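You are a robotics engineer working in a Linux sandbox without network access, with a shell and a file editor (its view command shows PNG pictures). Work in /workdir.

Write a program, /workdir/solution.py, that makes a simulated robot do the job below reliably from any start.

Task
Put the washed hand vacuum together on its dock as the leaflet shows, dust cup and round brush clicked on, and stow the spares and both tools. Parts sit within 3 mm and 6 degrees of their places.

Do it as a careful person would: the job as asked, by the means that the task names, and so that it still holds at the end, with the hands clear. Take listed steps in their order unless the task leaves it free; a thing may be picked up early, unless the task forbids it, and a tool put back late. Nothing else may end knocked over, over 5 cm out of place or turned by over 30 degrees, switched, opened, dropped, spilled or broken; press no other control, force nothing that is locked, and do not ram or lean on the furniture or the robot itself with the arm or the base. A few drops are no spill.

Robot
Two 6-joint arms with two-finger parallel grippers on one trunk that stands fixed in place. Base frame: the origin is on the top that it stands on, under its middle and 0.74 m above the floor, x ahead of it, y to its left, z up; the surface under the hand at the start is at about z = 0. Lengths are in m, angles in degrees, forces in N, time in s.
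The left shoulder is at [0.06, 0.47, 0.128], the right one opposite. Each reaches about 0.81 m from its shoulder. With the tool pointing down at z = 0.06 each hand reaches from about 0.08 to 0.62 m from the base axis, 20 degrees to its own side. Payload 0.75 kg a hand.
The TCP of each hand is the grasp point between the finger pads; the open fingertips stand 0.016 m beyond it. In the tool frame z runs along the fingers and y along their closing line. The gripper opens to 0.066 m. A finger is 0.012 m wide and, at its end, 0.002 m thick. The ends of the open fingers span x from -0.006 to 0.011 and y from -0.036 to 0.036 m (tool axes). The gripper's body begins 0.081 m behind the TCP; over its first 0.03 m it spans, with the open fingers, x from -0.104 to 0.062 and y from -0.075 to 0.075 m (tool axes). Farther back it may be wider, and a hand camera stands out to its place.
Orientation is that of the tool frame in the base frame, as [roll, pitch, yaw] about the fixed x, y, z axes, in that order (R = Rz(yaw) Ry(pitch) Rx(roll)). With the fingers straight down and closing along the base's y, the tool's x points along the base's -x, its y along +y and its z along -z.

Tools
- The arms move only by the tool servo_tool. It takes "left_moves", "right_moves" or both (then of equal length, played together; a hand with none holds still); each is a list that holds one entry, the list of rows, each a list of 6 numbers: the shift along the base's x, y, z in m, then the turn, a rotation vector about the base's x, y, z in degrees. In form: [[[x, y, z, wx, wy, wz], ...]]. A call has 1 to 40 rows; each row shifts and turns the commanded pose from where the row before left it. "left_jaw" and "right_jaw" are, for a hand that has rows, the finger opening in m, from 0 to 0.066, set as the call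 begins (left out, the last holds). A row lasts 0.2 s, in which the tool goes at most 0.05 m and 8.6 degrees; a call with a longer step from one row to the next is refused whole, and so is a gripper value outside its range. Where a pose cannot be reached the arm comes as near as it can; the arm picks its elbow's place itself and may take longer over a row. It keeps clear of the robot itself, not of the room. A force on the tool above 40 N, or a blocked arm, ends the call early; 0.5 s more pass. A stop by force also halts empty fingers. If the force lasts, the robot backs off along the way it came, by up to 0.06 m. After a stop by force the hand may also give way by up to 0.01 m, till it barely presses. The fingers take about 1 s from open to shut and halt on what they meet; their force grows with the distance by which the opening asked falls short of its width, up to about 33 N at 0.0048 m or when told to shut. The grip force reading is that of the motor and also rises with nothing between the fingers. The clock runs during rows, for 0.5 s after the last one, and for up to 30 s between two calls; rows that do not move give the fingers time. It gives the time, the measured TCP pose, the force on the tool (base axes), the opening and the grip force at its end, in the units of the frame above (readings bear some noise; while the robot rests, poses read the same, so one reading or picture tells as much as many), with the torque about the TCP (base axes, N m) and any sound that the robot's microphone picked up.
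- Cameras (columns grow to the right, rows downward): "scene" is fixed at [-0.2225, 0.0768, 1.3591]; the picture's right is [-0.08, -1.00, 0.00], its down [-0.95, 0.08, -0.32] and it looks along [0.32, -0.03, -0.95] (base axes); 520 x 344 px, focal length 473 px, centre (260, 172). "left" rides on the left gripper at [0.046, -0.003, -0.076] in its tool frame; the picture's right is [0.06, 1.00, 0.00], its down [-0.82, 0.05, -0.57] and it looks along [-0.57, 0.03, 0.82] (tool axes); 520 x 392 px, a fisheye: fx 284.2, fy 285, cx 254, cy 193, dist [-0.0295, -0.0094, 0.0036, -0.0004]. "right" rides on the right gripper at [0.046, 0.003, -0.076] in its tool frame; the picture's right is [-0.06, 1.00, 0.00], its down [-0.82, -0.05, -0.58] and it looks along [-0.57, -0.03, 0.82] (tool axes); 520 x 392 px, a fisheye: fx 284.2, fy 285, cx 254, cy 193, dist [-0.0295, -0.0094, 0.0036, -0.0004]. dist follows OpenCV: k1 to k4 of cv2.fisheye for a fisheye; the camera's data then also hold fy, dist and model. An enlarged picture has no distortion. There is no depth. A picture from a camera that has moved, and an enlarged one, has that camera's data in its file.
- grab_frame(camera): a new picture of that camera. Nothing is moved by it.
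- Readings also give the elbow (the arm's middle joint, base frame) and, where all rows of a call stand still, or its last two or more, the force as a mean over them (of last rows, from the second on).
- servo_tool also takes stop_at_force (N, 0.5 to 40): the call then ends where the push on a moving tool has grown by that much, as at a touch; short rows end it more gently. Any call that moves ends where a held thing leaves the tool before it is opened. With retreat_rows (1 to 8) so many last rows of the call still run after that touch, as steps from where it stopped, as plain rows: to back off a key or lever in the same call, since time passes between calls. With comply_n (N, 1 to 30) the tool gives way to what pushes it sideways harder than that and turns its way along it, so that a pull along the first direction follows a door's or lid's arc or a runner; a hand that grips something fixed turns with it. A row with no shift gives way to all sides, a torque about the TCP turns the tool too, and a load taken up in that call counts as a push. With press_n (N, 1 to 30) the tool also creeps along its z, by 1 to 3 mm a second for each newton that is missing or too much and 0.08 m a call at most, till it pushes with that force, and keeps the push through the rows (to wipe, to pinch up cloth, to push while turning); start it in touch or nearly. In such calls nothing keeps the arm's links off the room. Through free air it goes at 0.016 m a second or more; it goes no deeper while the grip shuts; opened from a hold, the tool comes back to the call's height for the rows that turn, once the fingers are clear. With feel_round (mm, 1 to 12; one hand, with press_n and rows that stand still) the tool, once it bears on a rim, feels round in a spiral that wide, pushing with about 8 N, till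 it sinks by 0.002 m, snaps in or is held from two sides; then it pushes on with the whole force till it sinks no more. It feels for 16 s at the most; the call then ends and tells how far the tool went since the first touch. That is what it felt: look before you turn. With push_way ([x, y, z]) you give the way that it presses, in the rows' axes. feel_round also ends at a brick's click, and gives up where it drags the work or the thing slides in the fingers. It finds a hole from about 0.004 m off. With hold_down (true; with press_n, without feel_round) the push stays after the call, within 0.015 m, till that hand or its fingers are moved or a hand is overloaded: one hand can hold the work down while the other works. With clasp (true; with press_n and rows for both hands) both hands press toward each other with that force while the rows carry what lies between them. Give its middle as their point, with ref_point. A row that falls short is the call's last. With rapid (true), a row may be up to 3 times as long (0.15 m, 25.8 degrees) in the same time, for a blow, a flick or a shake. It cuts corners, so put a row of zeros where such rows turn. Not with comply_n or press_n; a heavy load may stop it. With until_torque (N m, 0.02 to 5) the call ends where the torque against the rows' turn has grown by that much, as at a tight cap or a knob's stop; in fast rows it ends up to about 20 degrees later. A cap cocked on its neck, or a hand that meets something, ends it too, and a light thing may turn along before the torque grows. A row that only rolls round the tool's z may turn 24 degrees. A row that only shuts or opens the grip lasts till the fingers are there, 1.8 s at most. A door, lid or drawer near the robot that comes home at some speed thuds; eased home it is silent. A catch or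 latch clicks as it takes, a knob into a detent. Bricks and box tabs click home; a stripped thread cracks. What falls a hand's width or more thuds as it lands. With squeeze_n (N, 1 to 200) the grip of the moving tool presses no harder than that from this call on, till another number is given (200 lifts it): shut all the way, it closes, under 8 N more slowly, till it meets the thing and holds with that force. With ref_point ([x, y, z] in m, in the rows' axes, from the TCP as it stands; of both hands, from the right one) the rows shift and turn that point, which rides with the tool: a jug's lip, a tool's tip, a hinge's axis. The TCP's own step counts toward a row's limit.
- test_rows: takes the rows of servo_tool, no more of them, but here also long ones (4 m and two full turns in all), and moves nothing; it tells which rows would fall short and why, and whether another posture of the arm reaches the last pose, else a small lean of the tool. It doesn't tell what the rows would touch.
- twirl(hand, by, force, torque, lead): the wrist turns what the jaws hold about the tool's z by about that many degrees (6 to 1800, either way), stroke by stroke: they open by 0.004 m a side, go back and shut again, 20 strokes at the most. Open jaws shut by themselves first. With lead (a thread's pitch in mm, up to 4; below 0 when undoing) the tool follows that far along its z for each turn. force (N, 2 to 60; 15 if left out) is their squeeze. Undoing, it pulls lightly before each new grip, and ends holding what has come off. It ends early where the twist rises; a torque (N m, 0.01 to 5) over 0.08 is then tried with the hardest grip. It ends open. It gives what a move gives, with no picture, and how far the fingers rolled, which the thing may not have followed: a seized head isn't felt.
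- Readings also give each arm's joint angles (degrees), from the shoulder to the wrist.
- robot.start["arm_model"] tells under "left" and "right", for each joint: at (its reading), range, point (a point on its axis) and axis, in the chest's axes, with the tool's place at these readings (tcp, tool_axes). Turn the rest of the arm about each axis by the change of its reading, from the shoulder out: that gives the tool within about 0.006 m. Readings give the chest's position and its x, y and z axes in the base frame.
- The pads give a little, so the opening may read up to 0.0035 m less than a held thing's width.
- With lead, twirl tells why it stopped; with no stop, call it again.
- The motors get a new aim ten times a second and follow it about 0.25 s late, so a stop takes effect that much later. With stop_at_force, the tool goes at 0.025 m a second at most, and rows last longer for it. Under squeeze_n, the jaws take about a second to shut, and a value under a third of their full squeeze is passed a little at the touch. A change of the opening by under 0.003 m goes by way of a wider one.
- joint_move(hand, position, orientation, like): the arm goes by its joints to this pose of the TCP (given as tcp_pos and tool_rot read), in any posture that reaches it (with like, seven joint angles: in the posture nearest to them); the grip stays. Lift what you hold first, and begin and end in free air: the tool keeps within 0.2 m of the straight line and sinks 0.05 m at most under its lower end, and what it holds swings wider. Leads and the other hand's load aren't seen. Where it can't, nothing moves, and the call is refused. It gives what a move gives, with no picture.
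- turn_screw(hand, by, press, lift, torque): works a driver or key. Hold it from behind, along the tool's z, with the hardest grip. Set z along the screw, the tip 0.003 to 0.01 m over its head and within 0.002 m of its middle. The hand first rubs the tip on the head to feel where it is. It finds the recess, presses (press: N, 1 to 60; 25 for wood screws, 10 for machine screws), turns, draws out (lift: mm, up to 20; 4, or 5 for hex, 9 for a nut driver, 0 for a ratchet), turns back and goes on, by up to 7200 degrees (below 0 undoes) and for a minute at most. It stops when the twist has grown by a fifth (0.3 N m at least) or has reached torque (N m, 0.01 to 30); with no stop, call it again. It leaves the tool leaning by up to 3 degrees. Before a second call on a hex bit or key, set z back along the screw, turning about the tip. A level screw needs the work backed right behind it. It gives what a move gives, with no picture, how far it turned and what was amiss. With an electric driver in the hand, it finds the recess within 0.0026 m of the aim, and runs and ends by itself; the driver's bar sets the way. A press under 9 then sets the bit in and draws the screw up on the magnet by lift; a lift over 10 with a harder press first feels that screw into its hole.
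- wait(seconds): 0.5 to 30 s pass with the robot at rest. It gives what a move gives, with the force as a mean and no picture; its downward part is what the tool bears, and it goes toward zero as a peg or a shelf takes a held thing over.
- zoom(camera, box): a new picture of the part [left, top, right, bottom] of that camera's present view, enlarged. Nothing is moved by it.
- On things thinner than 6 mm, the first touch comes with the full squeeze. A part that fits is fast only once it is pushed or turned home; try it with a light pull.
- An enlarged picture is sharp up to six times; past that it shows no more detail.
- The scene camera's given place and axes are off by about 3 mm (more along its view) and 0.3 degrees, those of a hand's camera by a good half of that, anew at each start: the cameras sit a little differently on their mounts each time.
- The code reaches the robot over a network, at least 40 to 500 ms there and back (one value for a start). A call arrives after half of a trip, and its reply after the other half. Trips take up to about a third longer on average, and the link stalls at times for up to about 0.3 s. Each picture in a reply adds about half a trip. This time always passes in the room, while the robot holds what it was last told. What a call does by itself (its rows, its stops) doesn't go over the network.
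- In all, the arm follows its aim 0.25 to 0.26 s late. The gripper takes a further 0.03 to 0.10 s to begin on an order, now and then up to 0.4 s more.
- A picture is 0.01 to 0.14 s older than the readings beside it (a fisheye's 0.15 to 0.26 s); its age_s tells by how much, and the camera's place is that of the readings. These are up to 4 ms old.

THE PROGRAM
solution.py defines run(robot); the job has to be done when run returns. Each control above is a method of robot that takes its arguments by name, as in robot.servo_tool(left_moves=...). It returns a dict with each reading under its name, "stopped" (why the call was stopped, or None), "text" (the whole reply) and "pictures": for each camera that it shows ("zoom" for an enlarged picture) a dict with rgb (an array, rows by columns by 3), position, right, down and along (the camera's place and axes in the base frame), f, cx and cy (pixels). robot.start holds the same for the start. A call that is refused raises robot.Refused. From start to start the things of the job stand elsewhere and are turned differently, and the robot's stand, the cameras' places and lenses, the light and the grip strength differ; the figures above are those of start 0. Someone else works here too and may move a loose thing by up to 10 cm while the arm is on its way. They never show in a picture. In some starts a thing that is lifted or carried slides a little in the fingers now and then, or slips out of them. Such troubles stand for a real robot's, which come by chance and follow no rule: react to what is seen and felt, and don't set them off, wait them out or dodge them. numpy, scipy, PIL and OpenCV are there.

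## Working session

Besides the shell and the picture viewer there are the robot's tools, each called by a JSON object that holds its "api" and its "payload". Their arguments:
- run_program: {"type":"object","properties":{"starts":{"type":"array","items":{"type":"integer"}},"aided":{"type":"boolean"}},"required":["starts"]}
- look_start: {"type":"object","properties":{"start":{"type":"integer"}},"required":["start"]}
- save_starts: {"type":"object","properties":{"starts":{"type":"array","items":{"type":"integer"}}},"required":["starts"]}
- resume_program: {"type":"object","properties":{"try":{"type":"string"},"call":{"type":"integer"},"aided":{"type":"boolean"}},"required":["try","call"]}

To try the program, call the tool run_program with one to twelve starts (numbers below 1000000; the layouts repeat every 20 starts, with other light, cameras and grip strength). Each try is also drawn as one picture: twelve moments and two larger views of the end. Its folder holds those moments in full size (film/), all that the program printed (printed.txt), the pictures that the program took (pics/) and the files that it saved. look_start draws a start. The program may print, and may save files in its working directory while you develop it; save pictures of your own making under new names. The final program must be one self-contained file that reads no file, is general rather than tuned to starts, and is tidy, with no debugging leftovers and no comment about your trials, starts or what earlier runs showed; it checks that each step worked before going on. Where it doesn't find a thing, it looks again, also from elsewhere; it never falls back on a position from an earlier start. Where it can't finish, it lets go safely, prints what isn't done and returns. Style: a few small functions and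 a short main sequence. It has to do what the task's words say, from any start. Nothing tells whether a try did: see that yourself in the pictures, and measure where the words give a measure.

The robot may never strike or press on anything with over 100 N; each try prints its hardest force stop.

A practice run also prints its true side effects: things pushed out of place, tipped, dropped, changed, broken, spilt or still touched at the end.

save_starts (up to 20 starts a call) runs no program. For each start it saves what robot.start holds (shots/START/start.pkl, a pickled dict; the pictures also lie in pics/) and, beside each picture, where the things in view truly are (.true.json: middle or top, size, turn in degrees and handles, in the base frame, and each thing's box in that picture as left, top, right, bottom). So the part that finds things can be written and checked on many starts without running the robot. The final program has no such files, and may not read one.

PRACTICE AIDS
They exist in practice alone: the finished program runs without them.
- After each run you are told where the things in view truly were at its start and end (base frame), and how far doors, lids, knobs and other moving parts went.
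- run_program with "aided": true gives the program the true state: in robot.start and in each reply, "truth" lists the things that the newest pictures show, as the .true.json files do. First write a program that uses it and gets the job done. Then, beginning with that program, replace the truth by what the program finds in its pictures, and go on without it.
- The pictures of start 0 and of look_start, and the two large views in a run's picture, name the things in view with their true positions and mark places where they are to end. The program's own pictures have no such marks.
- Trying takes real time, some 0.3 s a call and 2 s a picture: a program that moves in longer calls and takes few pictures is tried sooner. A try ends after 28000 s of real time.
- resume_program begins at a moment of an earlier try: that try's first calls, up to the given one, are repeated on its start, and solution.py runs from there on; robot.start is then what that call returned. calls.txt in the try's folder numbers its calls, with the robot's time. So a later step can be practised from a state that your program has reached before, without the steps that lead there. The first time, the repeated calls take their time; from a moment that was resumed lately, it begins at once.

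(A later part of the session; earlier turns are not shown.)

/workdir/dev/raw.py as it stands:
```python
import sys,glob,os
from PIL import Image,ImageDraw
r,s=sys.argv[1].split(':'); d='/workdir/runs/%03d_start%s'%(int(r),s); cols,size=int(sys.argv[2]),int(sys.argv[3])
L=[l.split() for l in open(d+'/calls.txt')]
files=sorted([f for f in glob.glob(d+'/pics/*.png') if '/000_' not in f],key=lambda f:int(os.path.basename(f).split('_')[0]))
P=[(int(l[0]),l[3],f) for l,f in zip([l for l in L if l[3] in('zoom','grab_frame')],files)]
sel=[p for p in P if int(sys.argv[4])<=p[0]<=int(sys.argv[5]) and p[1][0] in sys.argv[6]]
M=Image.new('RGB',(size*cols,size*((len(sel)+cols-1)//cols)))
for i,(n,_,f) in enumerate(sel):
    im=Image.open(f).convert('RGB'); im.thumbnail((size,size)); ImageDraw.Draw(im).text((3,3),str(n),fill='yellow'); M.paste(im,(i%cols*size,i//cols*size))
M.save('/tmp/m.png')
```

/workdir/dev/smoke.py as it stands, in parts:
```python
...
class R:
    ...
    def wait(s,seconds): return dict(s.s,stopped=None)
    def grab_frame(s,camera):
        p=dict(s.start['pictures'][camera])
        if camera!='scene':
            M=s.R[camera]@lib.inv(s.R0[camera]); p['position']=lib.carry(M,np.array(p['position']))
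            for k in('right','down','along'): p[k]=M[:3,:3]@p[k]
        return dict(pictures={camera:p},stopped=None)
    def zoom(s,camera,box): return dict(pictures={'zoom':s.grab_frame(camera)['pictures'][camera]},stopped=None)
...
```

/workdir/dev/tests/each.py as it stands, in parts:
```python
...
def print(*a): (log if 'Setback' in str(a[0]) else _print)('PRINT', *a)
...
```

{"api": "run_program", "payload": {"starts": [357,360,361,362,363,364,365,366,367,368,369,370], "aided": false}}

```text
start 357: the program ran to its end; ended at 990 s after 604 calls; force stops 0; side effects: none; picture: runs/067_start357/film.png
truly, at the start (base frame, m): charging dock middle [0.3, 0.096, 0.026], turned -92.0 degrees; motor unit middle [0.408, 0.128, 0.067], turned 81.0 degrees; scent disc middle [0.161, 0.007, 0.006], turned 118.0 degrees; pleated filter middle [0.304, 0.352, 0.028], turned 58.0 degrees; mesh guard middle [0.269, -0.111, 0.026], turned 117.0 degrees; spare battery middle [0.405, -0.107, 0.031], turned -158.0 degrees; pleated filter middle [0.16, 0.063, 0.028], turned 123.0 degrees; crevice tool middle [0.358, -0.162, 0.058], turned 81.0 degrees; upholstery tool middle [0.384, -0.261, 0.03], turned -171.0 degrees; dust cup middle [0.237, 0.419, 0.053], turned 172.0 degrees; round dusting brush middle [0.127, 0.209, 0.028], turned -112.0 degrees; leaflet middle [0.557, 0.107, 0.133], turned -91.0 degrees
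truly, at the end (base frame, m): charging dock middle [0.301, 0.096, 0.026], turned -92.0 degrees; motor unit middle [0.301, 0.095, 0.075], turned 67.0 degrees; pleated filter middle [0.305, 0.217, 0.036], turned 44.0 degrees; mesh guard middle [0.302, 0.095, 0.167], turned 129.0 degrees; spare battery middle [0.304, 0.161, 0.039], turned -92.0 degrees; crevice tool middle [0.299, 0.032, 0.09], turned 88.0 degrees; upholstery tool middle [0.297, -0.02, 0.062], turned -93.0 degrees; dust cup middle [0.301, 0.095, 0.186], turned 130.0 degrees; round dusting brush middle [0.301, 0.095, 0.247], turned -71.0 degrees
The hand vacuum is together on its dock, and the spares and tools are stowed.

start 360: the program ran to its end; ended at 847 s after 646 calls; force stops 0; side effects: none; picture: runs/067_start360/film.png
truly, at the start (base frame, m): charging dock middle [0.348, 0.055, 0.026], turned -70.0 degrees; motor unit middle [0.271, 0.321, 0.067], turned -169.0 degrees; scent disc middle [0.177, 0.055, 0.006], turned 124.0 degrees; pleated filter middle [0.192, 0.304, 0.028], turned 110.0 degrees; mesh guard middle [0.512, -0.278, 0.026], turned 123.0 degrees; spare battery middle [0.135, -0.169, 0.031], turned -19.0 degrees; pleated filter middle [0.128, 0.228, 0.028], turned 161.0 degrees; crevice tool middle [0.308, -0.173, 0.058], turned 11.0 degrees; upholstery tool middle [0.463, -0.209, 0.03], turned -88.0 degrees; dust cup middle [0.098, 0.034, 0.053], turned -85.0 degrees; round dusting brush middle [0.221, -0.228, 0.028], turned -166.0 degrees; leaflet middle [0.583, 0.04, 0.133], turned -90.0 degrees
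truly, at the end (base frame, m): charging dock middle [0.348, 0.055, 0.026], turned -70.0 degrees; motor unit middle [0.348, 0.055, 0.075], turned 176.0 degrees; pleated filter middle [0.308, 0.17, 0.036], turned 128.0 degrees; mesh guard middle [0.348, 0.055, 0.167], turned 134.0 degrees; spare battery middle [0.326, 0.117, 0.039], turned -70.0 degrees; crevice tool middle [0.369, -0.004, 0.09], turned 109.0 degrees; upholstery tool middle [0.387, -0.053, 0.062], turned -71.0 degrees; dust cup middle [0.348, 0.055, 0.186], turned -51.0 degrees; round dusting brush middle [0.348, 0.055, 0.247], turned 122.0 degrees
Setback: the filter is not where it was.
The hand vacuum is together on its dock, and the spares and tools are stowed.

start 361: the program ran to its end; ended at 897 s after 603 calls; force stops 0; side effects: none; picture: runs/067_start361/film.png
truly, at the start (base frame, m): charging dock middle [0.33, 0.05, 0.026], turned -86.0 degrees; motor unit middle [0.186, 0.061, 0.067], turned -115.0 degrees; scent disc middle [0.178, -0.065, 0.006], turned -32.0 degrees; pleated filter middle [0.139, 0.244, 0.028], turned 131.0 degrees; mesh guard middle [0.305, -0.256, 0.026], turned 91.0 degrees; spare battery middle [0.34, -0.167, 0.031], turned 76.0 degrees; pleated filter middle [0.308, 0.364, 0.028], turned -179.0 degrees; crevice tool middle [0.108, 0.022, 0.058], turned 103.0 degrees; upholstery tool middle [0.426, -0.334, 0.03], turned -113.0 degrees; dust cup middle [0.488, 0.221, 0.053], turned 102.0 degrees; round dusting brush middle [0.147, -0.207, 0.028], turned 42.0 degrees; leaflet middle [0.546, -0.066, 0.133], turned -83.0 degrees
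truly, at the end (base frame, m): charging dock middle [0.33, 0.05, 0.026], turned -86.0 degrees; motor unit middle [0.331, 0.049, 0.075], turned -96.0 degrees; pleated filter middle [0.322, 0.171, 0.036], turned 136.0 degrees; mesh guard middle [0.331, 0.05, 0.167], turned 63.0 degrees; spare battery middle [0.326, 0.116, 0.039], turned 95.0 degrees; crevice tool middle [0.335, -0.014, 0.09], turned 94.0 degrees; upholstery tool middle [0.339, -0.065, 0.062], turned -86.0 degrees; dust cup middle [0.331, 0.049, 0.186], turned 96.0 degrees; round dusting brush middle [0.331, 0.049, 0.247], turned 74.0 degrees
The hand vacuum is together on its dock, and the spares and tools are stowed.

start 362: the program ran to its end; ended at 796 s after 617 calls; force stops 0; side effects: none; picture: runs/067_start362/film.png
truly, at the start (base frame, m): charging dock middle [0.352, 0.112, 0.026], turned -87.0 degrees; motor unit middle [0.218, 0.276, 0.067], turned 2.0 degrees; scent disc middle [0.378, -0.139, 0.006], turned 21.0 degrees; pleated filter middle [0.375, 0.309, 0.028], turned -118.0 degrees; mesh guard middle [0.225, 0.182, 0.026], turned 108.0 degrees; spare battery middle [0.241, 0.102, 0.031], turned 34.0 degrees; pleated filter middle [0.472, 0.191, 0.028], turned 76.0 degrees; crevice tool middle [0.129, -0.019, 0.058], turned -68.0 degrees; upholstery tool middle [0.253, -0.004, 0.03], turned 0.0 degrees; dust cup middle [0.503, 0.443, 0.053], turned 11.0 degrees; round dusting brush middle [0.454, -0.211, 0.028], turned -12.0 degrees; leaflet middle [0.618, 0.103, 0.133], turned -89.0 degrees
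truly, at the end (base frame, m): charging dock middle [0.353, 0.112, 0.026], turned -87.0 degrees; motor unit middle [0.353, 0.112, 0.075], turned -8.0 degrees; pleated filter middle [0.347, 0.233, 0.036], turned -129.0 degrees; mesh guard middle [0.353, 0.112, 0.167], turned 125.0 degrees; spare battery middle [0.35, 0.177, 0.039], turned -87.0 degrees; crevice tool middle [0.356, 0.049, 0.09], turned -86.0 degrees; upholstery tool middle [0.359, -0.003, 0.062], turned 93.0 degrees; dust cup middle [0.353, 0.112, 0.186], turned -30.0 degrees; round dusting brush middle [0.353, 0.112, 0.247], turned 108.0 degrees
Setback: the filter is not where it was.
The hand vacuum is together on its dock, and the spares and tools are stowed.

start 363: the program ran to its end; ended at 992 s after 590 calls; force stops 0; side effects: none; picture: runs/067_start363/film.png
truly, at the start (base frame, m): charging dock middle [0.334, -0.06, 0.026], turned -90.0 degrees; motor unit middle [0.366, 0.159, 0.067], turned -124.0 degrees; scent disc middle [0.445, 0.13, 0.006], turned -98.0 degrees; pleated filter middle [0.225, 0.034, 0.028], turned 153.0 degrees; mesh guard middle [0.432, -0.283, 0.026], turned -143.0 degrees; spare battery middle [0.156, 0.049, 0.031], turned 25.0 degrees; pleated filter middle [0.35, 0.348, 0.028], turned -63.0 degrees; crevice tool middle [0.295, -0.368, 0.058], turned 112.0 degrees; upholstery tool middle [0.157, -0.255, 0.03], turned -141.0 degrees; dust cup middle [0.192, 0.203, 0.053], turned -158.0 degrees; round dusting brush middle [0.441, 0.012, 0.028], turned -174.0 degrees; leaflet middle [0.583, -0.06, 0.133], turned -90.0 degrees
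truly, at the end (base frame, m): charging dock middle [0.334, -0.06, 0.026], turned -90.0 degrees; motor unit middle [0.334, -0.06, 0.075], turned -138.0 degrees; mesh guard middle [0.333, -0.059, 0.167], turned -97.0 degrees; spare battery middle [0.334, 0.005, 0.039], turned 90.0 degrees; pleated filter middle [0.334, 0.061, 0.036], turned -139.0 degrees; crevice tool middle [0.334, -0.123, 0.09], turned -90.0 degrees; upholstery tool middle [0.334, -0.176, 0.062], turned -91.0 degrees; dust cup middle [0.334, -0.06, 0.186], turned -176.0 degrees; round dusting brush middle [0.334, -0.06, 0.247], turned -159.0 degrees
The hand vacuum is together on its dock, and the spares and tools are stowed.

start 364: the program ran to its end; ended at 1279 s after 716 calls; force stops 0; side effects: vac disc on the floor; picture: runs/067_start364/film.png
truly, at the start (base frame, m): charging dock middle [0.353, 0.026, 0.026], turned 89.0 degrees; motor unit middle [0.199, 0.092, 0.067], turned 23.0 degrees; scent disc middle [0.148, 0.0, 0.006], turned 162.0 degrees; pleated filter middle [0.064, 0.219, 0.028], turned -149.0 degrees; mesh guard middle [0.221, 0.272, 0.026], turned 77.0 degrees; spare battery middle [0.32, -0.203, 0.031], turned 130.0 degrees; pleated filter middle [0.176, -0.13, 0.028], turned -96.0 degrees; crevice tool middle [0.418, -0.183, 0.058], turned -156.0 degrees; upholstery tool middle [0.221, -0.041, 0.03], turned 18.0 degrees; dust cup middle [0.336, 0.23, 0.053], turned -25.0 degrees; round dusting brush middle [0.347, -0.286, 0.028], turned -131.0 degrees; leaflet middle [0.564, 0.016, 0.133], turned -92.0 degrees
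truly, at the end (base frame, m): charging dock middle [0.353, 0.026, 0.026], turned 89.0 degrees; motor unit middle [0.352, 0.026, 0.075], turned 33.0 degrees; pleated filter middle [0.064, 0.219, 0.028], turned -149.0 degrees; mesh guard middle [0.221, 0.272, 0.026], turned 77.0 degrees; spare battery middle [0.32, -0.203, 0.031], turned 130.0 degrees; pleated filter middle [0.176, -0.13, 0.028], turned -96.0 degrees; crevice tool middle [0.418, -0.183, 0.058], turned -156.0 degrees; upholstery tool middle [0.222, -0.041, 0.03], turned 16.0 degrees; dust cup middle [0.336, 0.23, 0.053], turned -25.0 degrees; round dusting brush middle [0.347, -0.286, 0.028], turned -131.0 degrees
Setback: the disc slipped out of the fingers.
Setback: the disc is not where it seemed to be.
Setback: the disc is not where it seemed to be.
Setback: the disc is not where it seemed to be.
Setback: the disc is not where it seemed to be.
Setback: the disc is not where it seemed to be.
Setback: the disc is not where it seemed to be.
Setback: the disc is not where it seemed to be.
Setback: the disc is not where it seemed to be.
Setback: the disc is not where it seemed to be.
Setback: the disc is not where it seemed to be.
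Setback: the disc is not where it seemed to be.
Setback: the disc is not where it seemed to be.
Setback: the disc is not where it seemed to be.
Not done: scent disc, filter, mesh guard, dust cup, round brush, spare battery, spare filter, crevice tool, upholstery tool

start 365: the program ran to its end; ended at 958 s after 685 calls; force stops 0; side effects: none; picture: runs/067_start365/film.png
truly, at the start (base frame, m): charging dock middle [0.334, 0.04, 0.026], turned -90.0 degrees; motor unit middle [0.219, 0.308, 0.067], turned 1.0 degrees; scent disc middle [0.432, -0.059, 0.006], turned 61.0 degrees; pleated filter middle [0.158, 0.117, 0.028], turned 169.0 degrees; mesh guard middle [0.284, -0.18, 0.026], turned -130.0 degrees; spare battery middle [0.36, -0.157, 0.031], turned -7.0 degrees; pleated filter middle [0.223, 0.167, 0.028], turned 151.0 degrees; crevice tool middle [0.241, 0.004, 0.058], turned 6.0 degrees; upholstery tool middle [0.309, -0.256, 0.03], turned -5.0 degrees; dust cup middle [0.305, 0.326, 0.053], turned -70.0 degrees; round dusting brush middle [0.1, -0.037, 0.028], turned -96.0 degrees; leaflet middle [0.573, -0.004, 0.133], turned -88.0 degrees
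truly, at the end (base frame, m): charging dock middle [0.334, 0.04, 0.026], turned -90.0 degrees; motor unit middle [0.333, 0.04, 0.075], turned -18.0 degrees; pleated filter middle [0.334, 0.161, 0.036], turned 156.0 degrees; mesh guard middle [0.333, 0.039, 0.167], turned -73.0 degrees; spare battery middle [0.334, 0.105, 0.039], turned 90.0 degrees; crevice tool middle [0.334, -0.024, 0.09], turned 90.0 degrees; upholstery tool middle [0.335, -0.076, 0.062], turned 90.0 degrees; dust cup middle [0.333, 0.04, 0.186], turned -121.0 degrees; round dusting brush middle [0.333, 0.04, 0.247], turned -14.0 degrees
Setback: the disc is not where it was.
Setback: the disc slipped out of the fingers.
The hand vacuum is together on its dock, and the spares and tools are stowed.

start 366: the program ran to its end; ended at 698 s after 558 calls; force stops 0; side effects: none; picture: runs/067_start366/film.png
truly, at the start (base frame, m): charging dock middle [0.385, 0.049, 0.026], turned -83.0 degrees; motor unit middle [0.411, 0.429, 0.067], turned -81.0 degrees; scent disc middle [0.217, 0.261, 0.006], turned -89.0 degrees; pleated filter middle [0.43, 0.316, 0.028], turned 50.0 degrees; mesh guard middle [0.253, 0.17, 0.026], turned -54.0 degrees; spare battery middle [0.199, 0.049, 0.031], turned 74.0 degrees; pleated filter middle [0.301, 0.314, 0.028], turned 4.0 degrees; crevice tool middle [0.221, -0.139, 0.058], turned 173.0 degrees; upholstery tool middle [0.307, -0.233, 0.03], turned -29.0 degrees; dust cup middle [0.16, 0.162, 0.053], turned 26.0 degrees; round dusting brush middle [0.244, -0.046, 0.028], turned 80.0 degrees; leaflet middle [0.576, 0.015, 0.133], turned -90.0 degrees
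truly, at the end (base frame, m): charging dock middle [0.385, 0.049, 0.026], turned -83.0 degrees; motor unit middle [0.384, 0.05, 0.075], turned -135.0 degrees; mesh guard middle [0.385, 0.05, 0.167], turned -3.0 degrees; spare battery middle [0.378, 0.115, 0.039], turned 97.0 degrees; pleated filter middle [0.371, 0.17, 0.036], turned -2.0 degrees; crevice tool middle [0.392, -0.014, 0.09], turned -83.0 degrees; upholstery tool middle [0.398, -0.065, 0.062], turned -84.0 degrees; dust cup middle [0.384, 0.05, 0.186], turned 17.0 degrees; round dusting brush middle [0.384, 0.05, 0.247], turned 72.0 degrees
The hand vacuum is together on its dock, and the spares and tools are stowed.

start 367: the program ran to its end; ended at 797 s after 593 calls; force stops 0; side effects: none; picture: runs/067_start367/film.png
truly, at the start (base frame, m): charging dock middle [0.345, 0.02, 0.026], turned -91.0 degrees; motor unit middle [0.477, 0.181, 0.067], turned -154.0 degrees; scent disc middle [0.384, 0.269, 0.006], turned -24.0 degrees; pleated filter middle [0.264, 0.256, 0.028], turned -69.0 degrees; mesh guard middle [0.164, 0.089, 0.026], turned 160.0 degrees; spare battery middle [0.222, -0.334, 0.031], turned -35.0 degrees; pleated filter middle [0.173, -0.037, 0.028], turned 155.0 degrees; crevice tool middle [0.249, -0.027, 0.058], turned 89.0 degrees; upholstery tool middle [0.384, -0.18, 0.03], turned -13.0 degrees; dust cup middle [0.535, 0.331, 0.053], turned 59.0 degrees; round dusting brush middle [0.399, -0.27, 0.028], turned -89.0 degrees; leaflet middle [0.633, -0.01, 0.133], turned -90.0 degrees
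truly, at the end (base frame, m): charging dock middle [0.345, 0.02, 0.026], turned -91.0 degrees; motor unit middle [0.346, 0.019, 0.075], turned 175.0 degrees; pleated filter middle [0.349, 0.141, 0.036], turned -37.0 degrees; mesh guard middle [0.346, 0.019, 0.167], turned -155.0 degrees; spare battery middle [0.346, 0.085, 0.039], turned -91.0 degrees; crevice tool middle [0.345, -0.044, 0.09], turned 89.0 degrees; upholstery tool middle [0.343, -0.096, 0.062], turned 89.0 degrees; dust cup middle [0.346, 0.019, 0.186], turned 26.0 degrees; round dusting brush middle [0.346, 0.019, 0.247], turned -164.0 degrees
The hand vacuum is together on its dock, and the spares and tools are stowed.

start 368: the program ran to its end; ended at 908 s after 639 calls; force stops 0; side effects: none; picture: runs/067_start368/film.png
truly, at the start (base frame, m): charging dock middle [0.425, -0.053, 0.026], turned -90.0 degrees; motor unit middle [0.169, 0.091, 0.067], turned -46.0 degrees; scent disc middle [0.401, 0.264, 0.006], turned -60.0 degrees; pleated filter middle [0.557, 0.302, 0.028], turned -68.0 degrees; mesh guard middle [0.088, -0.127, 0.026], turned 123.0 degrees; spare battery middle [0.14, -0.278, 0.031], turned 20.0 degrees; pleated filter middle [0.29, 0.179, 0.028], turned -108.0 degrees; crevice tool middle [0.398, -0.362, 0.058], turned -92.0 degrees; upholstery tool middle [0.335, -0.385, 0.03], turned 73.0 degrees; dust cup middle [0.213, 0.2, 0.053], turned 114.0 degrees; round dusting brush middle [0.286, -0.119, 0.028], turned 48.0 degrees; leaflet middle [0.621, -0.036, 0.133], turned -87.0 degrees
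truly, at the end (base frame, m): charging dock middle [0.425, -0.053, 0.026], turned -90.0 degrees; motor unit middle [0.425, -0.052, 0.075], turned -86.0 degrees; mesh guard middle [0.425, -0.052, 0.167], turned 113.0 degrees; spare battery middle [0.426, 0.012, 0.039], turned 90.0 degrees; pleated filter middle [0.426, 0.068, 0.036], turned -135.0 degrees; crevice tool middle [0.425, -0.116, 0.09], turned -89.0 degrees; upholstery tool middle [0.424, -0.168, 0.062], turned 90.0 degrees; dust cup middle [0.425, -0.052, 0.186], turned 86.0 degrees; round dusting brush middle [0.425, -0.052, 0.247], turned 138.0 degrees
The hand vacuum is together on its dock, and the spares and tools are stowed.

start 369: the program ran to its end; ended at 805 s after 599 calls; force stops 0; side effects: none; picture: runs/067_start369/film.png
truly, at the start (base frame, m): charging dock middle [0.239, 0.045, 0.026], turned 90.0 degrees; motor unit middle [0.308, 0.426, 0.067], turned 111.0 degrees; scent disc middle [0.15, 0.254, 0.006], turned -129.0 degrees; pleated filter middle [0.234, 0.331, 0.028], turned 14.0 degrees; mesh guard middle [0.088, 0.243, 0.026], turned 12.0 degrees; spare battery middle [0.116, 0.162, 0.031], turned 56.0 degrees; pleated filter middle [0.355, 0.244, 0.028], turned 124.0 degrees; crevice tool middle [0.356, -0.002, 0.058], turned -96.0 degrees; upholstery tool middle [0.088, 0.02, 0.03], turned 41.0 degrees; dust cup middle [0.006, 0.251, 0.053], turned -29.0 degrees; round dusting brush middle [0.298, -0.18, 0.028], turned 172.0 degrees; leaflet middle [0.52, 0.12, 0.133], turned -92.0 degrees
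truly, at the end (base frame, m): charging dock middle [0.239, 0.045, 0.026], turned 90.0 degrees; motor unit middle [0.239, 0.045, 0.075], turned 59.0 degrees; pleated filter middle [0.24, -0.076, 0.036], turned -170.0 degrees; mesh guard middle [0.239, 0.046, 0.167], turned 86.0 degrees; spare battery middle [0.24, -0.02, 0.039], turned 90.0 degrees; crevice tool middle [0.239, 0.108, 0.09], turned -89.0 degrees; upholstery tool middle [0.239, 0.16, 0.062], turned 91.0 degrees; dust cup middle [0.239, 0.045, 0.186], turned 9.0 degrees; round dusting brush middle [0.239, 0.045, 0.247], turned -113.0 degrees
The hand vacuum is together on its dock, and the spares and tools are stowed.

start 370: the program ran to its end; ended at 818 s after 645 calls; force stops 0; side effects: none; picture: runs/067_start370/film.png
truly, at the start (base frame, m): charging dock middle [0.317, 0.059, 0.026], turned -88.0 degrees; motor unit middle [0.316, 0.307, 0.067], turned -90.0 degrees; scent disc middle [0.126, 0.21, 0.006], turned -144.0 degrees; pleated filter middle [0.388, 0.257, 0.028], turned -63.0 degrees; mesh guard middle [0.178, 0.079, 0.026], turned 115.0 degrees; spare battery middle [0.186, -0.144, 0.031], turned -27.0 degrees; pleated filter middle [0.261, 0.395, 0.028], turned 31.0 degrees; crevice tool middle [0.173, -0.224, 0.058], turned 91.0 degrees; upholstery tool middle [0.135, -0.02, 0.03], turned -96.0 degrees; dust cup middle [0.409, 0.41, 0.053], turned 110.0 degrees; round dusting brush middle [0.28, -0.3, 0.028], turned 39.0 degrees; leaflet middle [0.56, 0.04, 0.133], turned -87.0 degrees
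truly, at the end (base frame, m): charging dock middle [0.317, 0.059, 0.026], turned -88.0 degrees; motor unit middle [0.317, 0.059, 0.075], turned -122.0 degrees; mesh guard middle [0.317, 0.058, 0.167], turned 160.0 degrees; spare battery middle [0.315, 0.124, 0.039], turned -88.0 degrees; pleated filter middle [0.314, 0.181, 0.036], turned -53.0 degrees; crevice tool middle [0.319, -0.004, 0.09], turned 92.0 degrees; upholstery tool middle [0.32, -0.056, 0.062], turned -88.0 degrees; dust cup middle [0.317, 0.059, 0.186], turned 65.0 degrees; round dusting brush middle [0.317, 0.059, 0.247], turned 160.0 degrees
Setback: the filter is not where it was.
The hand vacuum is together on its dock, and the spares and tools are stowed.
```

```bash
cd /workdir/dev; awk '$1>=50 && $1<=130 {printf "%s:%s:%s  ", $1,$2,substr($4,1,1)}' ../runs/067_start364/calls.txt; python3 raw.py 67:364 6 220 62 125 zg; sed -n 190,330p src/g_skill.py
```

```text
50:63.7:s  51:63.8:g  52:64.7:z  53:66.5:s  54:67.5:s  55:68.8:s  56:70.6:s  57:70.7:z  58:75.2:s  59:79.8:s  60:79.8:g  61:80.0:z  62:80.3:z  63:80.5:z  64:80.8:z  65:81.1:z  66:81.2:z  67:81.4:z  68:81.6:z  69:81.8:z  70:82.0:z  71:82.2:z  72:83.7:s  73:89.1:s  74:89.2:g  75:90.8:s  76:90.9:g  77:92.5:s  78:92.6:z  79:94.0:s  80:94.1:z  81:95.3:s  82:97.3:s  83:97.4:g  84:99.4:s  85:100.5:s  86:105.7:s  87:105.8:g  88:106.0:z  89:106.2:z  90:106.5:z  91:106.7:z  92:106.9:z  93:107.1:z  94:107.3:z  95:107.5:z  96:107.7:z  97:107.9:g  98:110.8:s  99:115.1:s  100:115.1:g  101:120.2:s  102:120.2:g  103:121.3:g  104:126.6:s  105:126.7:g  106:127.1:g  107:132.1:s  108:132.2:g  109:132.7:g  110:138.0:s  111:140.8:s  112:140.9:g  113:141.8:g  114:146.6:s  115:146.6:g  116:147.1:g  117:152.2:s  118:152.2:g  119:153.1:g  120:160.4:s  121:160.5:g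  122:162.2:z  123:167.3:s  124:167.3:g  125:167.9:z  126:171.6:s  127:171.7:g  128:172.4:z  129:181.5:s  130:182.2:s          arm.settle(holding_at(arm, goal, rim + height * MM), (height * 0.2 * MM, 1.5 * MM), 4, arm.grip[:3, 3])
    log('lined', dd(goal, arm.load.T))  #D


def let_go(arm):
    """Ease the push, open the fingers and back off. After a click they open at once, lest they lever
    the joint. Fingertips that are caught in a hole are shut again and lifted till they can open."""
    T, opening = arm.tool, min(arm.opening + 14 * MM, OPEN)
    arm.unload()
    arm.go(T, free=False, **(arm.jaw(opening) if arm.clicked else {}))
    arm.set_jaw(opening)
    while arm.opening < opening - 8 * MM and T[2, 3] < arm.free_height:
        log('CAUGHT', arm.opening / MM, dd(T, arm.tool))  #D
        arm.set_jaw(0)
        T = moved(T, UP * 2 * MM)
        arm.go(T, free=False)
        arm.set_jaw(opening)
    log('opened', dd(T, arm.tool))  #D
    arm.go(backed_off(T, 12 * MM), 5 * MM)
    arm.go(backed_off(T), 10 * MM)


def set_down(world, arm, spot):
    """Put the held part on the table."""
    travel(world, arm, holding_at(arm, spot, 35 * MM))
    view = arm.look()
    check_grip(world, arm, view)
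    take_bearings(world, arm, view)
    arm.settle(holding_at(arm, spot, 18 * MM), (2 * MM, 1.5 * MM))
    if lower(arm, spot, -25 * MM):
        raise Trouble('the table was not felt')
    arm.load.T, arm.load.doubtful = spot, arm.load.doubtful or lean_of(spot) > 10 * DEG
    let_go(arm)


def put_aside(world, arm):
    """Stand the held part in the open, or else lay it down so that it can be stood up next."""
    costs, spots = places_aside(world, arm, arm.load, arm.grip, arm.held_width)
    if not len(spots):
        raise Trouble(f'there is no room for the {arm.load.kind}')
    if lean_of(spots[0]) > 10 * DEG:
        costs += righting_costs(world, arm.load, spots).clip(None, 30)
    set_down(world, arm, spots[costs.argmin()])


def bring_over(world, arm, step, goal, rims):
    """Carry the held part to its seat, and have the other hand look on from the side."""
    part, watcher = arm.load, arm.other
    travel(world, arm, holding_at(arm, goal, rims[0] + 30 * MM))
    sight(world, arm, arm.look(), world.on_dock(), FIRST_SLACK)
    gap = around(goal, part.shape.radius, rims[-1] + MM, rims[0] + 20 * MM)
    watcher.set_jaw(OPEN)
    travel(world, watcher, viewpoint(world, watcher, gap, [part, world.one('dock'), *world.under(goal)]))
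    must_sight(world, watcher, watcher.look(), world.on_dock(), FIRST_SLACK)
    measure(world, arm, step)
    arm.settle(holding_at(arm, goal, rims[0] + 16 * MM), (3 * MM, 3 * MM), 2, arm.grip[:3, 3])


def insert(world, arm, step, goal, rims):
    """Lower the held part into its seat, lifting it and aiming anew whenever it lands on a rim."""
    part, rim = arm.load, rims[0]
    for _ in range(8):
        line_up(world, arm, step, goal, rim)
        if rim > rims[-1] and lower(arm, goal, rims[-1] + 8 * MM):
            rim = rims[-1]
            continue
        lower(arm, goal, (step.drop or -8) * MM)
        if step.clicks and height_over(part, goal) < 5 * MM:
            press(arm, goal)
        if arm.clicked:
            return
        measure(world, arm, step)
        log('in?', dd(goal, part.T), arm.force, tru(part.kind))  #D
        if height_over(part, goal) < (step.drop + 2.5) * MM:
            if step.clicks:
                press(arm, goal)
            elif part.kind == 'guard':
                # Its seat leaves it much play, so the hand has to centre it.
                arm.settle(holding_at(arm, goal, step.drop * MM), (0.8 * MM, 2.5 * MM), 8, arm.grip[:3, 3])
                log('centred', dd(goal, part.T))  #D
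            return
        if height_over(part, goal) > rim + 5 * MM:
            rim = rims[0]
    loose = next((below for below in world.under(goal)[-1:] if below.kind == 'disc'), None)
    raise Trouble(f'the {part.kind} does not go in', loose)


def seat(world, arm, step, goal):
    """Put the held part into its place, let go, and see that it stays there."""
    part, rims = arm.load, [(rim - step.home) * MM for rim in step.rims]
    bring_over(world, arm, step, goal, rims)
    with suppress(Slip):
        insert(world, arm, step, goal, rims)
    part.T, part.doubtful = goal, True
    let_go(arm)
    if not (arm.clicked if step.clicks else any(seems_home(world, eye, part, step) for eye in (arm.other, arm))):
        raise Trouble(f'the {part.kind} is not home yet')
    world.accept(part, step)


def press_home(world, part):
    """Take hold of a part that sits in its place, and press it down."""
    hold = min(holds(world, part, part.T, grips=PRESSING_GRIPS), key=lambda hold: hold.cost)
    if hold.cost == np.inf:
        raise Trouble(f'the {part.kind} is out of reach')
    log('press_home', part.kind, hold.cost, hold.arm.name, 180 - lean_of(hold.pose) / DEG)  #D
    goal = part.T
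    grasp(world, part, hold)
    with suppress(Slip):
        press(hold.arm, goal)
    part.T = goal
    let_go(hold.arm)


def flatten(world, part, step):
    """Sweep the shut fingertips over a disc that has tipped in its well, so that it lies flat."""
    goal, low_side = world.goal(step), unit(part.T[:3, 2] * np.sign(part.T[2, 2]) * [1, 1, 0])
    top = (carry(part.T, part.shape.edges[:, :3])[:, 2].max() - goal[2, 3]) / MM
    start = pose(goal[:3, 3] + 7 * MM * low_side, UP * np.arctan2(low_side[1], low_side[0]))
    poses = [start @ grip_pose(max(top, 20) + 1, heading, tilt) for heading in (90, 270) for tilt in (-15, 0, 15)]
    costs = {arm: pose_costs(world, arm, poses, 0, 30 * MM, [part, *world.under(goal)]) for arm in world.arms}
    arm = min(costs, key=lambda arm: costs[arm].min())
    if np.isinf(costs[arm]).all():
        raise Trouble(f'the {part.kind} is out of reach')
    T = poses[costs[arm].argmin()]
    log('flatten', arm.name, costs[arm], top, low_side)  #D
    approach(world, arm, T, MM, world.guides(step)[0])
    for along, up in ((14, 0), (7, 15)):
        arm.go(moved(T, (up * UP - along * low_side) * MM), 3 * MM, free=False)
        log(' swept', dd(T, arm.tool), arm.force, arm.look() and tru(part.kind))  #D
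    arm.go(backed_off(arm.tool, 50 * MM))
    arm.set_jaw(OPEN)
    part.T = goal
    if not seems_home(world, arm, part, step):
        raise Trouble(f'the {part.kind} does not lie flat yet')
    world.accept(part, step)
```

View /tmp/m.png

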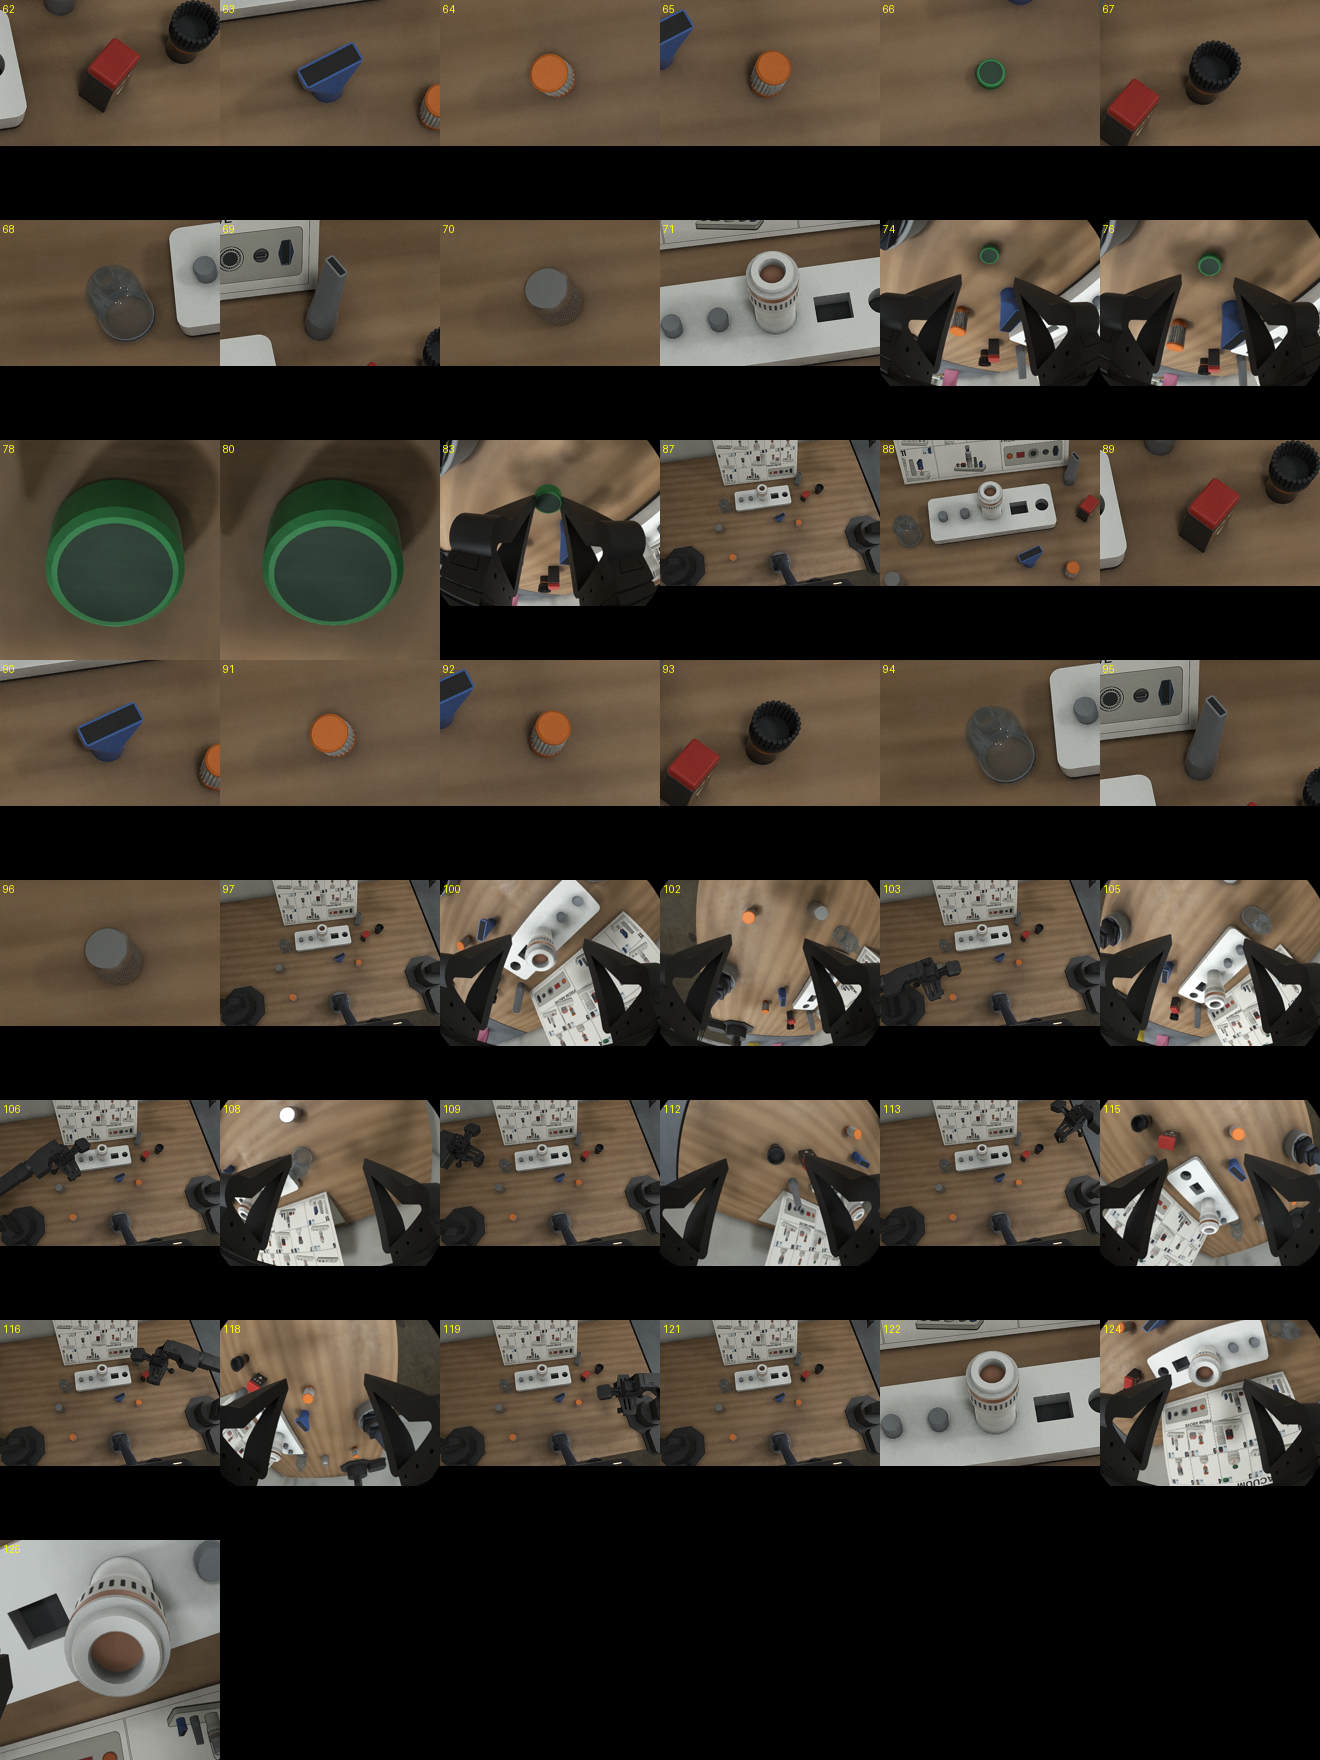

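```bash
cd /workdir/dev; cmp ../solution.py final_064.py && echo "solution = final_064"; cat > /workdir/solution.py <<'E'
def run(robot):
    s=robot.start
    r=robot.grab_frame(camera='left'); print([t for t in r.get('truth',[]) if 'disc' in str(t)])
    robot.zoom(camera='left',box=[180,80,330,195])
    r=robot.wait(seconds=0.5); print(r['text'][:600])
E
for s in 067_start365 062_start359; do echo $s; awk '$1>=60 && $1<=175 {printf "%s:%s:%s ", $1,$2,substr($4,1,1)}' ../runs/$s/calls.txt; echo; done; grep -l "disc slipped" ../runs/*/printed.txt; ls -d ../runs/* | wc -l; grep -h "Setback: the .* slipped" ../runs/0[3-6]*/printed.txt | sed 's/.*Setback/Setback/' | sort | uniq -c; cat src/h_main.py
```

```text
solution = final_064
067_start365
60:84.2:s 61:84.4:z 62:89.2:s 63:94.0:s 64:94.2:g 65:94.5:z 66:95.0:z 67:95.4:z 68:95.8:z 69:96.2:z 70:96.5:z 71:96.9:z 72:97.3:z 73:97.7:z 74:98.1:z 75:98.5:z 76:100.0:s 77:104.6:s 78:104.8:g 79:106.7:s 80:106.9:g 81:108.9:s 82:113.4:s 83:113.6:g 84:114.0:z 85:114.3:z 86:114.7:z 87:115.2:z 88:115.5:z 89:115.9:z 90:116.3:z 91:116.8:z 92:117.1:z 93:117.5:g 94:118.3:z 95:119.0:z 96:124.2:s 97:124.4:g 98:125.6:z 99:129.6:s 100:129.8:g 101:131.3:z 102:133.4:s 103:136.3:s 104:136.5:g 105:138.4:s 106:138.5:g 107:140.4:s 108:140.6:z 109:142.3:s 110:142.5:z 111:143.9:s 112:146.0:s 113:146.2:g 114:148.5:s 115:150.3:s 116:155.1:s 117:155.2:g 118:155.6:z 119:156.0:z 120:156.4:z 121:156.8:z 122:157.2:z 123:157.6:z 124:158.0:z 125:158.5:z 126:158.9:z 127:159.3:g 128:160.1:z 129:160.7:z 130:162.0:s 131:165.8:s 132:166.0:g 133:167.2:z 134:171.4:s 135:171.6:g 136:173.0:z 137:175.0:s 138:176.7:s 139:176.9:g 140:178.7:s 141:178.9:g 142:180.8:s 143:181.0:z 144:182.7:s 145:182.8:z 146:184.3:s 147:186.2:s 148:186.4:g 149:190.6:s 150:190.8:g 151:192.7:s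 152:197.1:s 153:197.3:g 154:198.0:g 155:198.8:z 156:200.8:s 157:202.3:s 158:203.8:s 159:203.9:g 160:204.7:z 161:206.6:s 162:208.1:s 163:209.6:s 164:211.1:s 165:212.5:s 166:214.0:s 167:215.4:s 168:216.6:s 169:217.7:s 170:217.9:g 171:218.7:z 172:220.6:s 173:221.6:s 174:223.1:s 175:225.2:s 
062_start359
60:70.3:s 61:71.3:s 62:72.7:s 63:74.5:s 64:74.6:z 65:79.1:s 66:84.0:s 67:84.0:g 68:84.2:z 69:84.5:z 70:84.8:z 71:85.0:z 72:85.2:z 73:85.4:z 74:85.7:z 75:85.9:z 76:86.1:z 77:86.3:z 78:86.6:z 79:88.2:s 80:93.5:s 81:93.6:g 82:95.3:s 83:95.4:g 84:97.1:s 85:97.2:z 86:98.7:s 87:98.8:z 88:100.1:s 89:102.3:s 90:102.4:g 91:106.0:s 92:107.2:s 93:112.0:s 94:112.1:g 95:112.3:z 96:112.6:z 97:112.8:z 98:113.1:z 99:113.3:z 100:113.5:z 101:113.8:z 102:114.1:z 103:114.3:z 104:114.5:g 105:115.2:z 106:115.7:z 107:119.8:s 108:119.9:g 109:121.2:z 110:125.3:s 111:125.4:g 112:127.0:z 113:129.1:s 114:132.1:s 115:132.2:g 116:133.9:s 117:134.0:g 118:135.7:s 119:135.8:z 120:137.4:s 121:137.5:z 122:138.8:s 123:140.6:s 124:140.7:g 125:146.4:s 126:146.5:g 127:148.4:s 128:152.5:s 129:152.6:g 130:153.2:g 131:153.8:z 132:155.8:s 133:157.2:s 134:158.5:s 135:158.6:g 136:159.3:z 137:161.0:s 138:162.4:s 139:163.6:s 140:164.8:s 141:164.9:g 142:165.5:z 143:167.3:s 144:168.2:s 145:169.7:s 146:171.5:s 147:171.6:z 148:171.8:z 149:176.2:s 150:180.8:s 151:180.9:g 152:181.2:z 153:181.4:z 154:181.7:z 155:181.9:z 156:182.2:z 157:182.4:z 158:182.6:z 159:182.9:z 160:183.2:z 161:183.4:z 162:184.8:s 163:187.9:s 164:188.0:g 165:189.8:s 166:189.8:g 167:191.5:s 168:191.6:z 169:193.2:s 170:194.6:s 171:194.7:z 172:196.2:s 173:197.4:s 174:199.4:s 175:199.5:g 
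../runs/014_start2/printed.txt
../runs/015_start11/printed.txt
../runs/015_start6/printed.txt
../runs/018_start9/printed.txt
../runs/026_start150/printed.txt
../runs/027_start151/printed.txt
../runs/039_start162/printed.txt
../runs/040_start174/printed.txt
../runs/053_start245/printed.txt
../runs/058_start327/printed.txt
../runs/059_start321/printed.txt
../runs/062_start359/printed.txt
../runs/067_start364/printed.txt
../runs/067_start365/printed.txt
304
      4 Setback: the battery slipped out of the fingers.
      3 Setback: the cup slipped out of the fingers.
      8 Setback: the disc slipped out of the fingers.
      6 Setback: the motor slipped out of the fingers.


# ---------------------------------------------------------------- the job

# The leaflet's steps. Lengths are in mm in the dock's frame: x along the dock, the height of the
# part's foot when home, the heights at which it meets a rim, and how far it is left to slide by itself.
Step = namedtuple('Step', 'name kind guides x home rims clicks drop', defaults=(False, 0))
STEPS = [
    Step('motor unit', 'motor', ['dock'], 0, 8, [32]),
    Step('scent disc', 'disc', ['motor'], 0, 117, [141], drop=20),
    Step('filter', 'filter', ['motor'], 0, 129, [141]),
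    Step('mesh guard', 'guard', ['motor'], 0, 141, [184], drop=2),
    Step('dust cup', 'cup', ['motor'], 0, 133, [193, 141], clicks=True),
    Step('round brush', 'brush', ['cup', 'motor'], 0, 218, [238], clicks=True),
    Step('spare battery', 'battery', ['dock'], -66, 8, [32]),
    Step('spare filter', 'filter', ['dock'], -122, 8, [32, 20]),
    Step('crevice tool', 'crevice', ['dock'], 64, 32, [52]),
    Step('upholstery tool', 'upholstery', ['dock'], 116, 32, [52]),
]
ROUNDS, PRESSES = 14, 6


def plan_move(world, parts, step):
    """The easiest part to use, where to bring it next (its seat, or a better spot on the table),
    and the holds at both ends."""
    goal = world.goal(step)
    puts = holds(world, parts[0], goal, (step.rims[0] - step.home + 30) * MM)
    takes, part = min(((holds(world, part, part.T), part) for part in parts), key=lambda t: best_pair(t[0], puts)[0])
    (cost, first, last), stop = best_pair(takes, puts), None
    log('=====', step.kind, cost, first.arm.name, first.width, 180 - lean_of(first.pose) / DEG)  #D
    if cost > 5 and min(hold.cost for hold in takes) < cost - 2:
        yaws = [0] if part.shape.round else range(0, 180, 45)
        for point, yaw in product(free_spots(world, part, part.shape.radius), yaws):
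            there = holds(world, part, pose(point) @ turned(yaw))
            leg = best_pair(takes, there)
            total = leg[0] + best_pair(there, puts)[0] + 2
            if total < cost:
                cost, stop, (_, first, last) = total, pose(point) @ turned(yaw), leg
        log('staged', cost, first.arm.name, first.width, 180 - lean_of(first.pose) / DEG, None if stop is None else stop[:3, 3])  #D
    return part, stop, first if cost < np.inf else None, last


def fetch(world, part):
    """Pick up a part that has fallen or stands awkwardly, and put it down in the open."""
    best = (np.inf, None)
    for hold in odd_holds(world, part):
        if hold.cost < best[0] - 3:
            cost = hold.cost + places_aside(world, hold.arm, part, inv(hold.pose), hold.width)[0][0]
            best = min(best, (cost, hold), key=lambda option: option[0])
    if best[1] is None:
        raise Trouble(f'the {part.kind} is out of reach')
    log('fetch', part.kind, best[0], best[1].cost, best[1].arm.name, best[1].width, best[1].opening, 180 - lean_of(best[1].pose) / DEG, 180 - lean_of(part.T @ best[1].pose) / DEG)  #D
    take(world, part, best[1])
    put_aside(world, best[1].arm)


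def sort_out(world, part, step):
    """Look at a part that may rest in any way. Accept it if it is home or stands, else stand it up."""
    at_seat = norm((part.T - world.goal(step))[:3, 3]) < 20 * MM
    if at_seat and seems_home(world, look_closer(world, part.bounds(-5 * MM), 0.2)[0], part, step):
        world.accept(part, step)
        return
    inspect(world, part)
    if lean_of(part.T) < 6 * DEG and abs(part.T[2, 3]) < 4 * MM:
        part.T, part.doubtful = pose(part.T[:3, 3] * [1, 1, 0], UP * yaw_of(part.T)), False
    elif part.kind == 'disc' and norm(part.middle - world.goal(step)[:3, 3]) < 20 * MM:
        flatten(world, part, step)
    else:
        fetch(world, part)


def refasten(world):
    """Press the parts that click, from the bottom up, till all are fast."""
    print('Setback: a joint is loose.')
    world.presses += 1
    for part in world.seated():
        if part.step.clicks and world.joint_loose():
            press_home(world, part)


def advance(world):
    """Do the next thing that the first open step needs. A part seen nowhere else is sought at its seat."""
    if not world.one('dock'):
        raise Trouble('the dock is not to be seen')
    step = world.next_step()
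    parts = [thing for thing in world.things if thing.kind == step.kind and not thing.step]
    if not parts:
        parts = [next(thing for thing in world.lost if thing.kind == step.kind)]
        world.put(parts[0], world.goal(step))
    for part in parts:
        if part.doubtful:
            sort_out(world, part, step)
        if part.doubtful or part.step:
            return
    part, stop, first, last = plan_move(world, parts, step)
    if first is None:
        fetch(world, part)
        return
    take(world, part, first)
    if stop is None:
        seat(world, first.arm, step, world.goal(step) @ last.pose @ inv(first.pose))
    else:
        set_down(world, first.arm, stop @ last.pose @ inv(first.pose))


def clear_hands(world):
    """Put down whatever is still held, and take the hands away."""
    for arm in world.arms:
        if arm.load:
            put_aside(world, arm)
        park(world, arm)


def attempt(world, action):
    """Do something, and tell whether it worked."""
    try:
        action(world)
    except (Trouble, world.robot.Refused) as trouble:
        print(f'Setback: {trouble}.')
        log('TROUBLE', trouble)  #D
        world.lose(getattr(trouble, 'lost', None))
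        world.tried += [arm.tool for arm in world.arms]
        return False
    return True


def work(world):
    """Look and act by turns. Tells whether a last look has shown nothing more to do."""
    rounds = []
    while rounds.count(world.next_step()) < ROUNDS:
        rounds.append(world.next_step())
        if attempt(world, survey) and attempt(world, clear_hands):
            if world.joint_loose() and world.presses < PRESSES:
                attempt(world, refasten)
            elif world.open_steps():
                attempt(world, advance)
            else:
                return True
    return False


def run(robot):
    world = World(robot)
    checked = work(world)
    attempt(world, clear_hands)
    undone = [step.name for step in world.open_steps()] + ['the click of a joint'] * world.joint_loose()
    if checked and not undone:
        print('The hand vacuum is together on its dock, and the spares and tools are stowed.')
    else:
        print('Not done:', ', '.join(undone) or 'the last check')
```

{"api": "resume_program", "payload": {"try": "067_start364", "call": 83, "aided": true}}

```text
start 364: the program ran to its end; ended at 99 s after 3 calls; force stops 0; side effects: vac disc is still touched; picture: runs/068_start364/film.png
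truly, at the start (base frame, m): charging dock middle [0.353, 0.026, 0.026], turned 89.0 degrees; motor unit middle [0.199, 0.092, 0.067], turned 23.0 degrees; scent disc middle [0.148, 0.0, 0.006], turned 162.0 degrees; pleated filter middle [0.064, 0.219, 0.028], turned -149.0 degrees; mesh guard middle [0.221, 0.272, 0.026], turned 77.0 degrees; spare battery middle [0.32, -0.203, 0.031], turned 130.0 degrees; pleated filter middle [0.176, -0.13, 0.028], turned -96.0 degrees; crevice tool middle [0.418, -0.183, 0.058], turned -156.0 degrees; upholstery tool middle [0.221, -0.041, 0.03], turned 18.0 degrees; dust cup middle [0.336, 0.23, 0.053], turned -25.0 degrees; round dusting brush middle [0.347, -0.286, 0.028], turned -131.0 degrees; leaflet middle [0.564, 0.016, 0.133], turned -92.0 degrees
truly, at the end (base frame, m): charging dock middle [0.353, 0.026, 0.026], turned 89.0 degrees; motor unit middle [0.352, 0.026, 0.075], turned 33.0 degrees; scent disc middle [0.148, 0.001, 0.047], turned 162.0 degrees; pleated filter middle [0.064, 0.219, 0.028], turned -149.0 degrees; mesh guard middle [0.221, 0.272, 0.026], turned 77.0 degrees; spare battery middle [0.32, -0.203, 0.031], turned 130.0 degrees; pleated filter middle [0.176, -0.13, 0.028], turned -96.0 degrees; crevice tool middle [0.418, -0.183, 0.058], turned -156.0 degrees; upholstery tool middle [0.221, -0.041, 0.03], turned 18.0 degrees; dust cup middle [0.336, 0.23, 0.053], turned -25.0 degrees; round dusting brush middle [0.347, -0.286, 0.028], turned -131.0 degrees; leaflet middle [0.564, 0.016, 0.133], turned -92.0 degrees
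[{'name': 'scent disc', 'centre': [0.148, 0.001, 0.047], 'size': [0.025, 0.025, 0.012], 'yaw': 162.0, 'tilt': 0, 'foot_top_z': [0.04, 0.053]}]
t: 98.7
left_tcp_pos: [0.1469, -0.0044, 0.0599]
left_tool_rot: [177.4, 11.7, 116.2]
left_wrist_force: [-0.7, 0.6, -4.5]
left_mean force: [-0.6, 0.27, -4.45]
left_wrist_torque: [-0.16, -0.03, -0.01]
left_opening: 0.0221
left_finger_force: 32.0
left_joint angles: [82.2, 23.3, 0.0, 91.3, -7.4, 55.4, 22.2]
left_elbow: [0.084, 0.2981, 0.3801]
right_tcp_pos: [0.4359, -0.5512, 0.2294]
right_tool_rot: [-179.9, 1.0, 170.8]
right_wrist_force: [-2.1, 1.1, -0.6]
right_mean force: [-1.66, 0.37, -0.25]
right_wrist_torque: [0.04, 0.0, 0.0]
right_opening: 0.066
right_finger_force: 0.1
right_joint angles: [-12
```

```bash
cd /workdir/dev && cp final_064.py ../solution.py; d=$(ls -d ../runs/*_start364 | tail -1); echo $d; python3 - $d <<'E'
import glob,sys
from PIL import Image
f=sorted(glob.glob(sys.argv[1]+'/pics/*.png'))[-2:]
M=Image.new('RGB',(1040,400))
for i,x in enumerate(f): M.paste(Image.open(x),(i*520,0))
M.save('/tmp/m.png')
E
```

```text
../runs/068_start364
```

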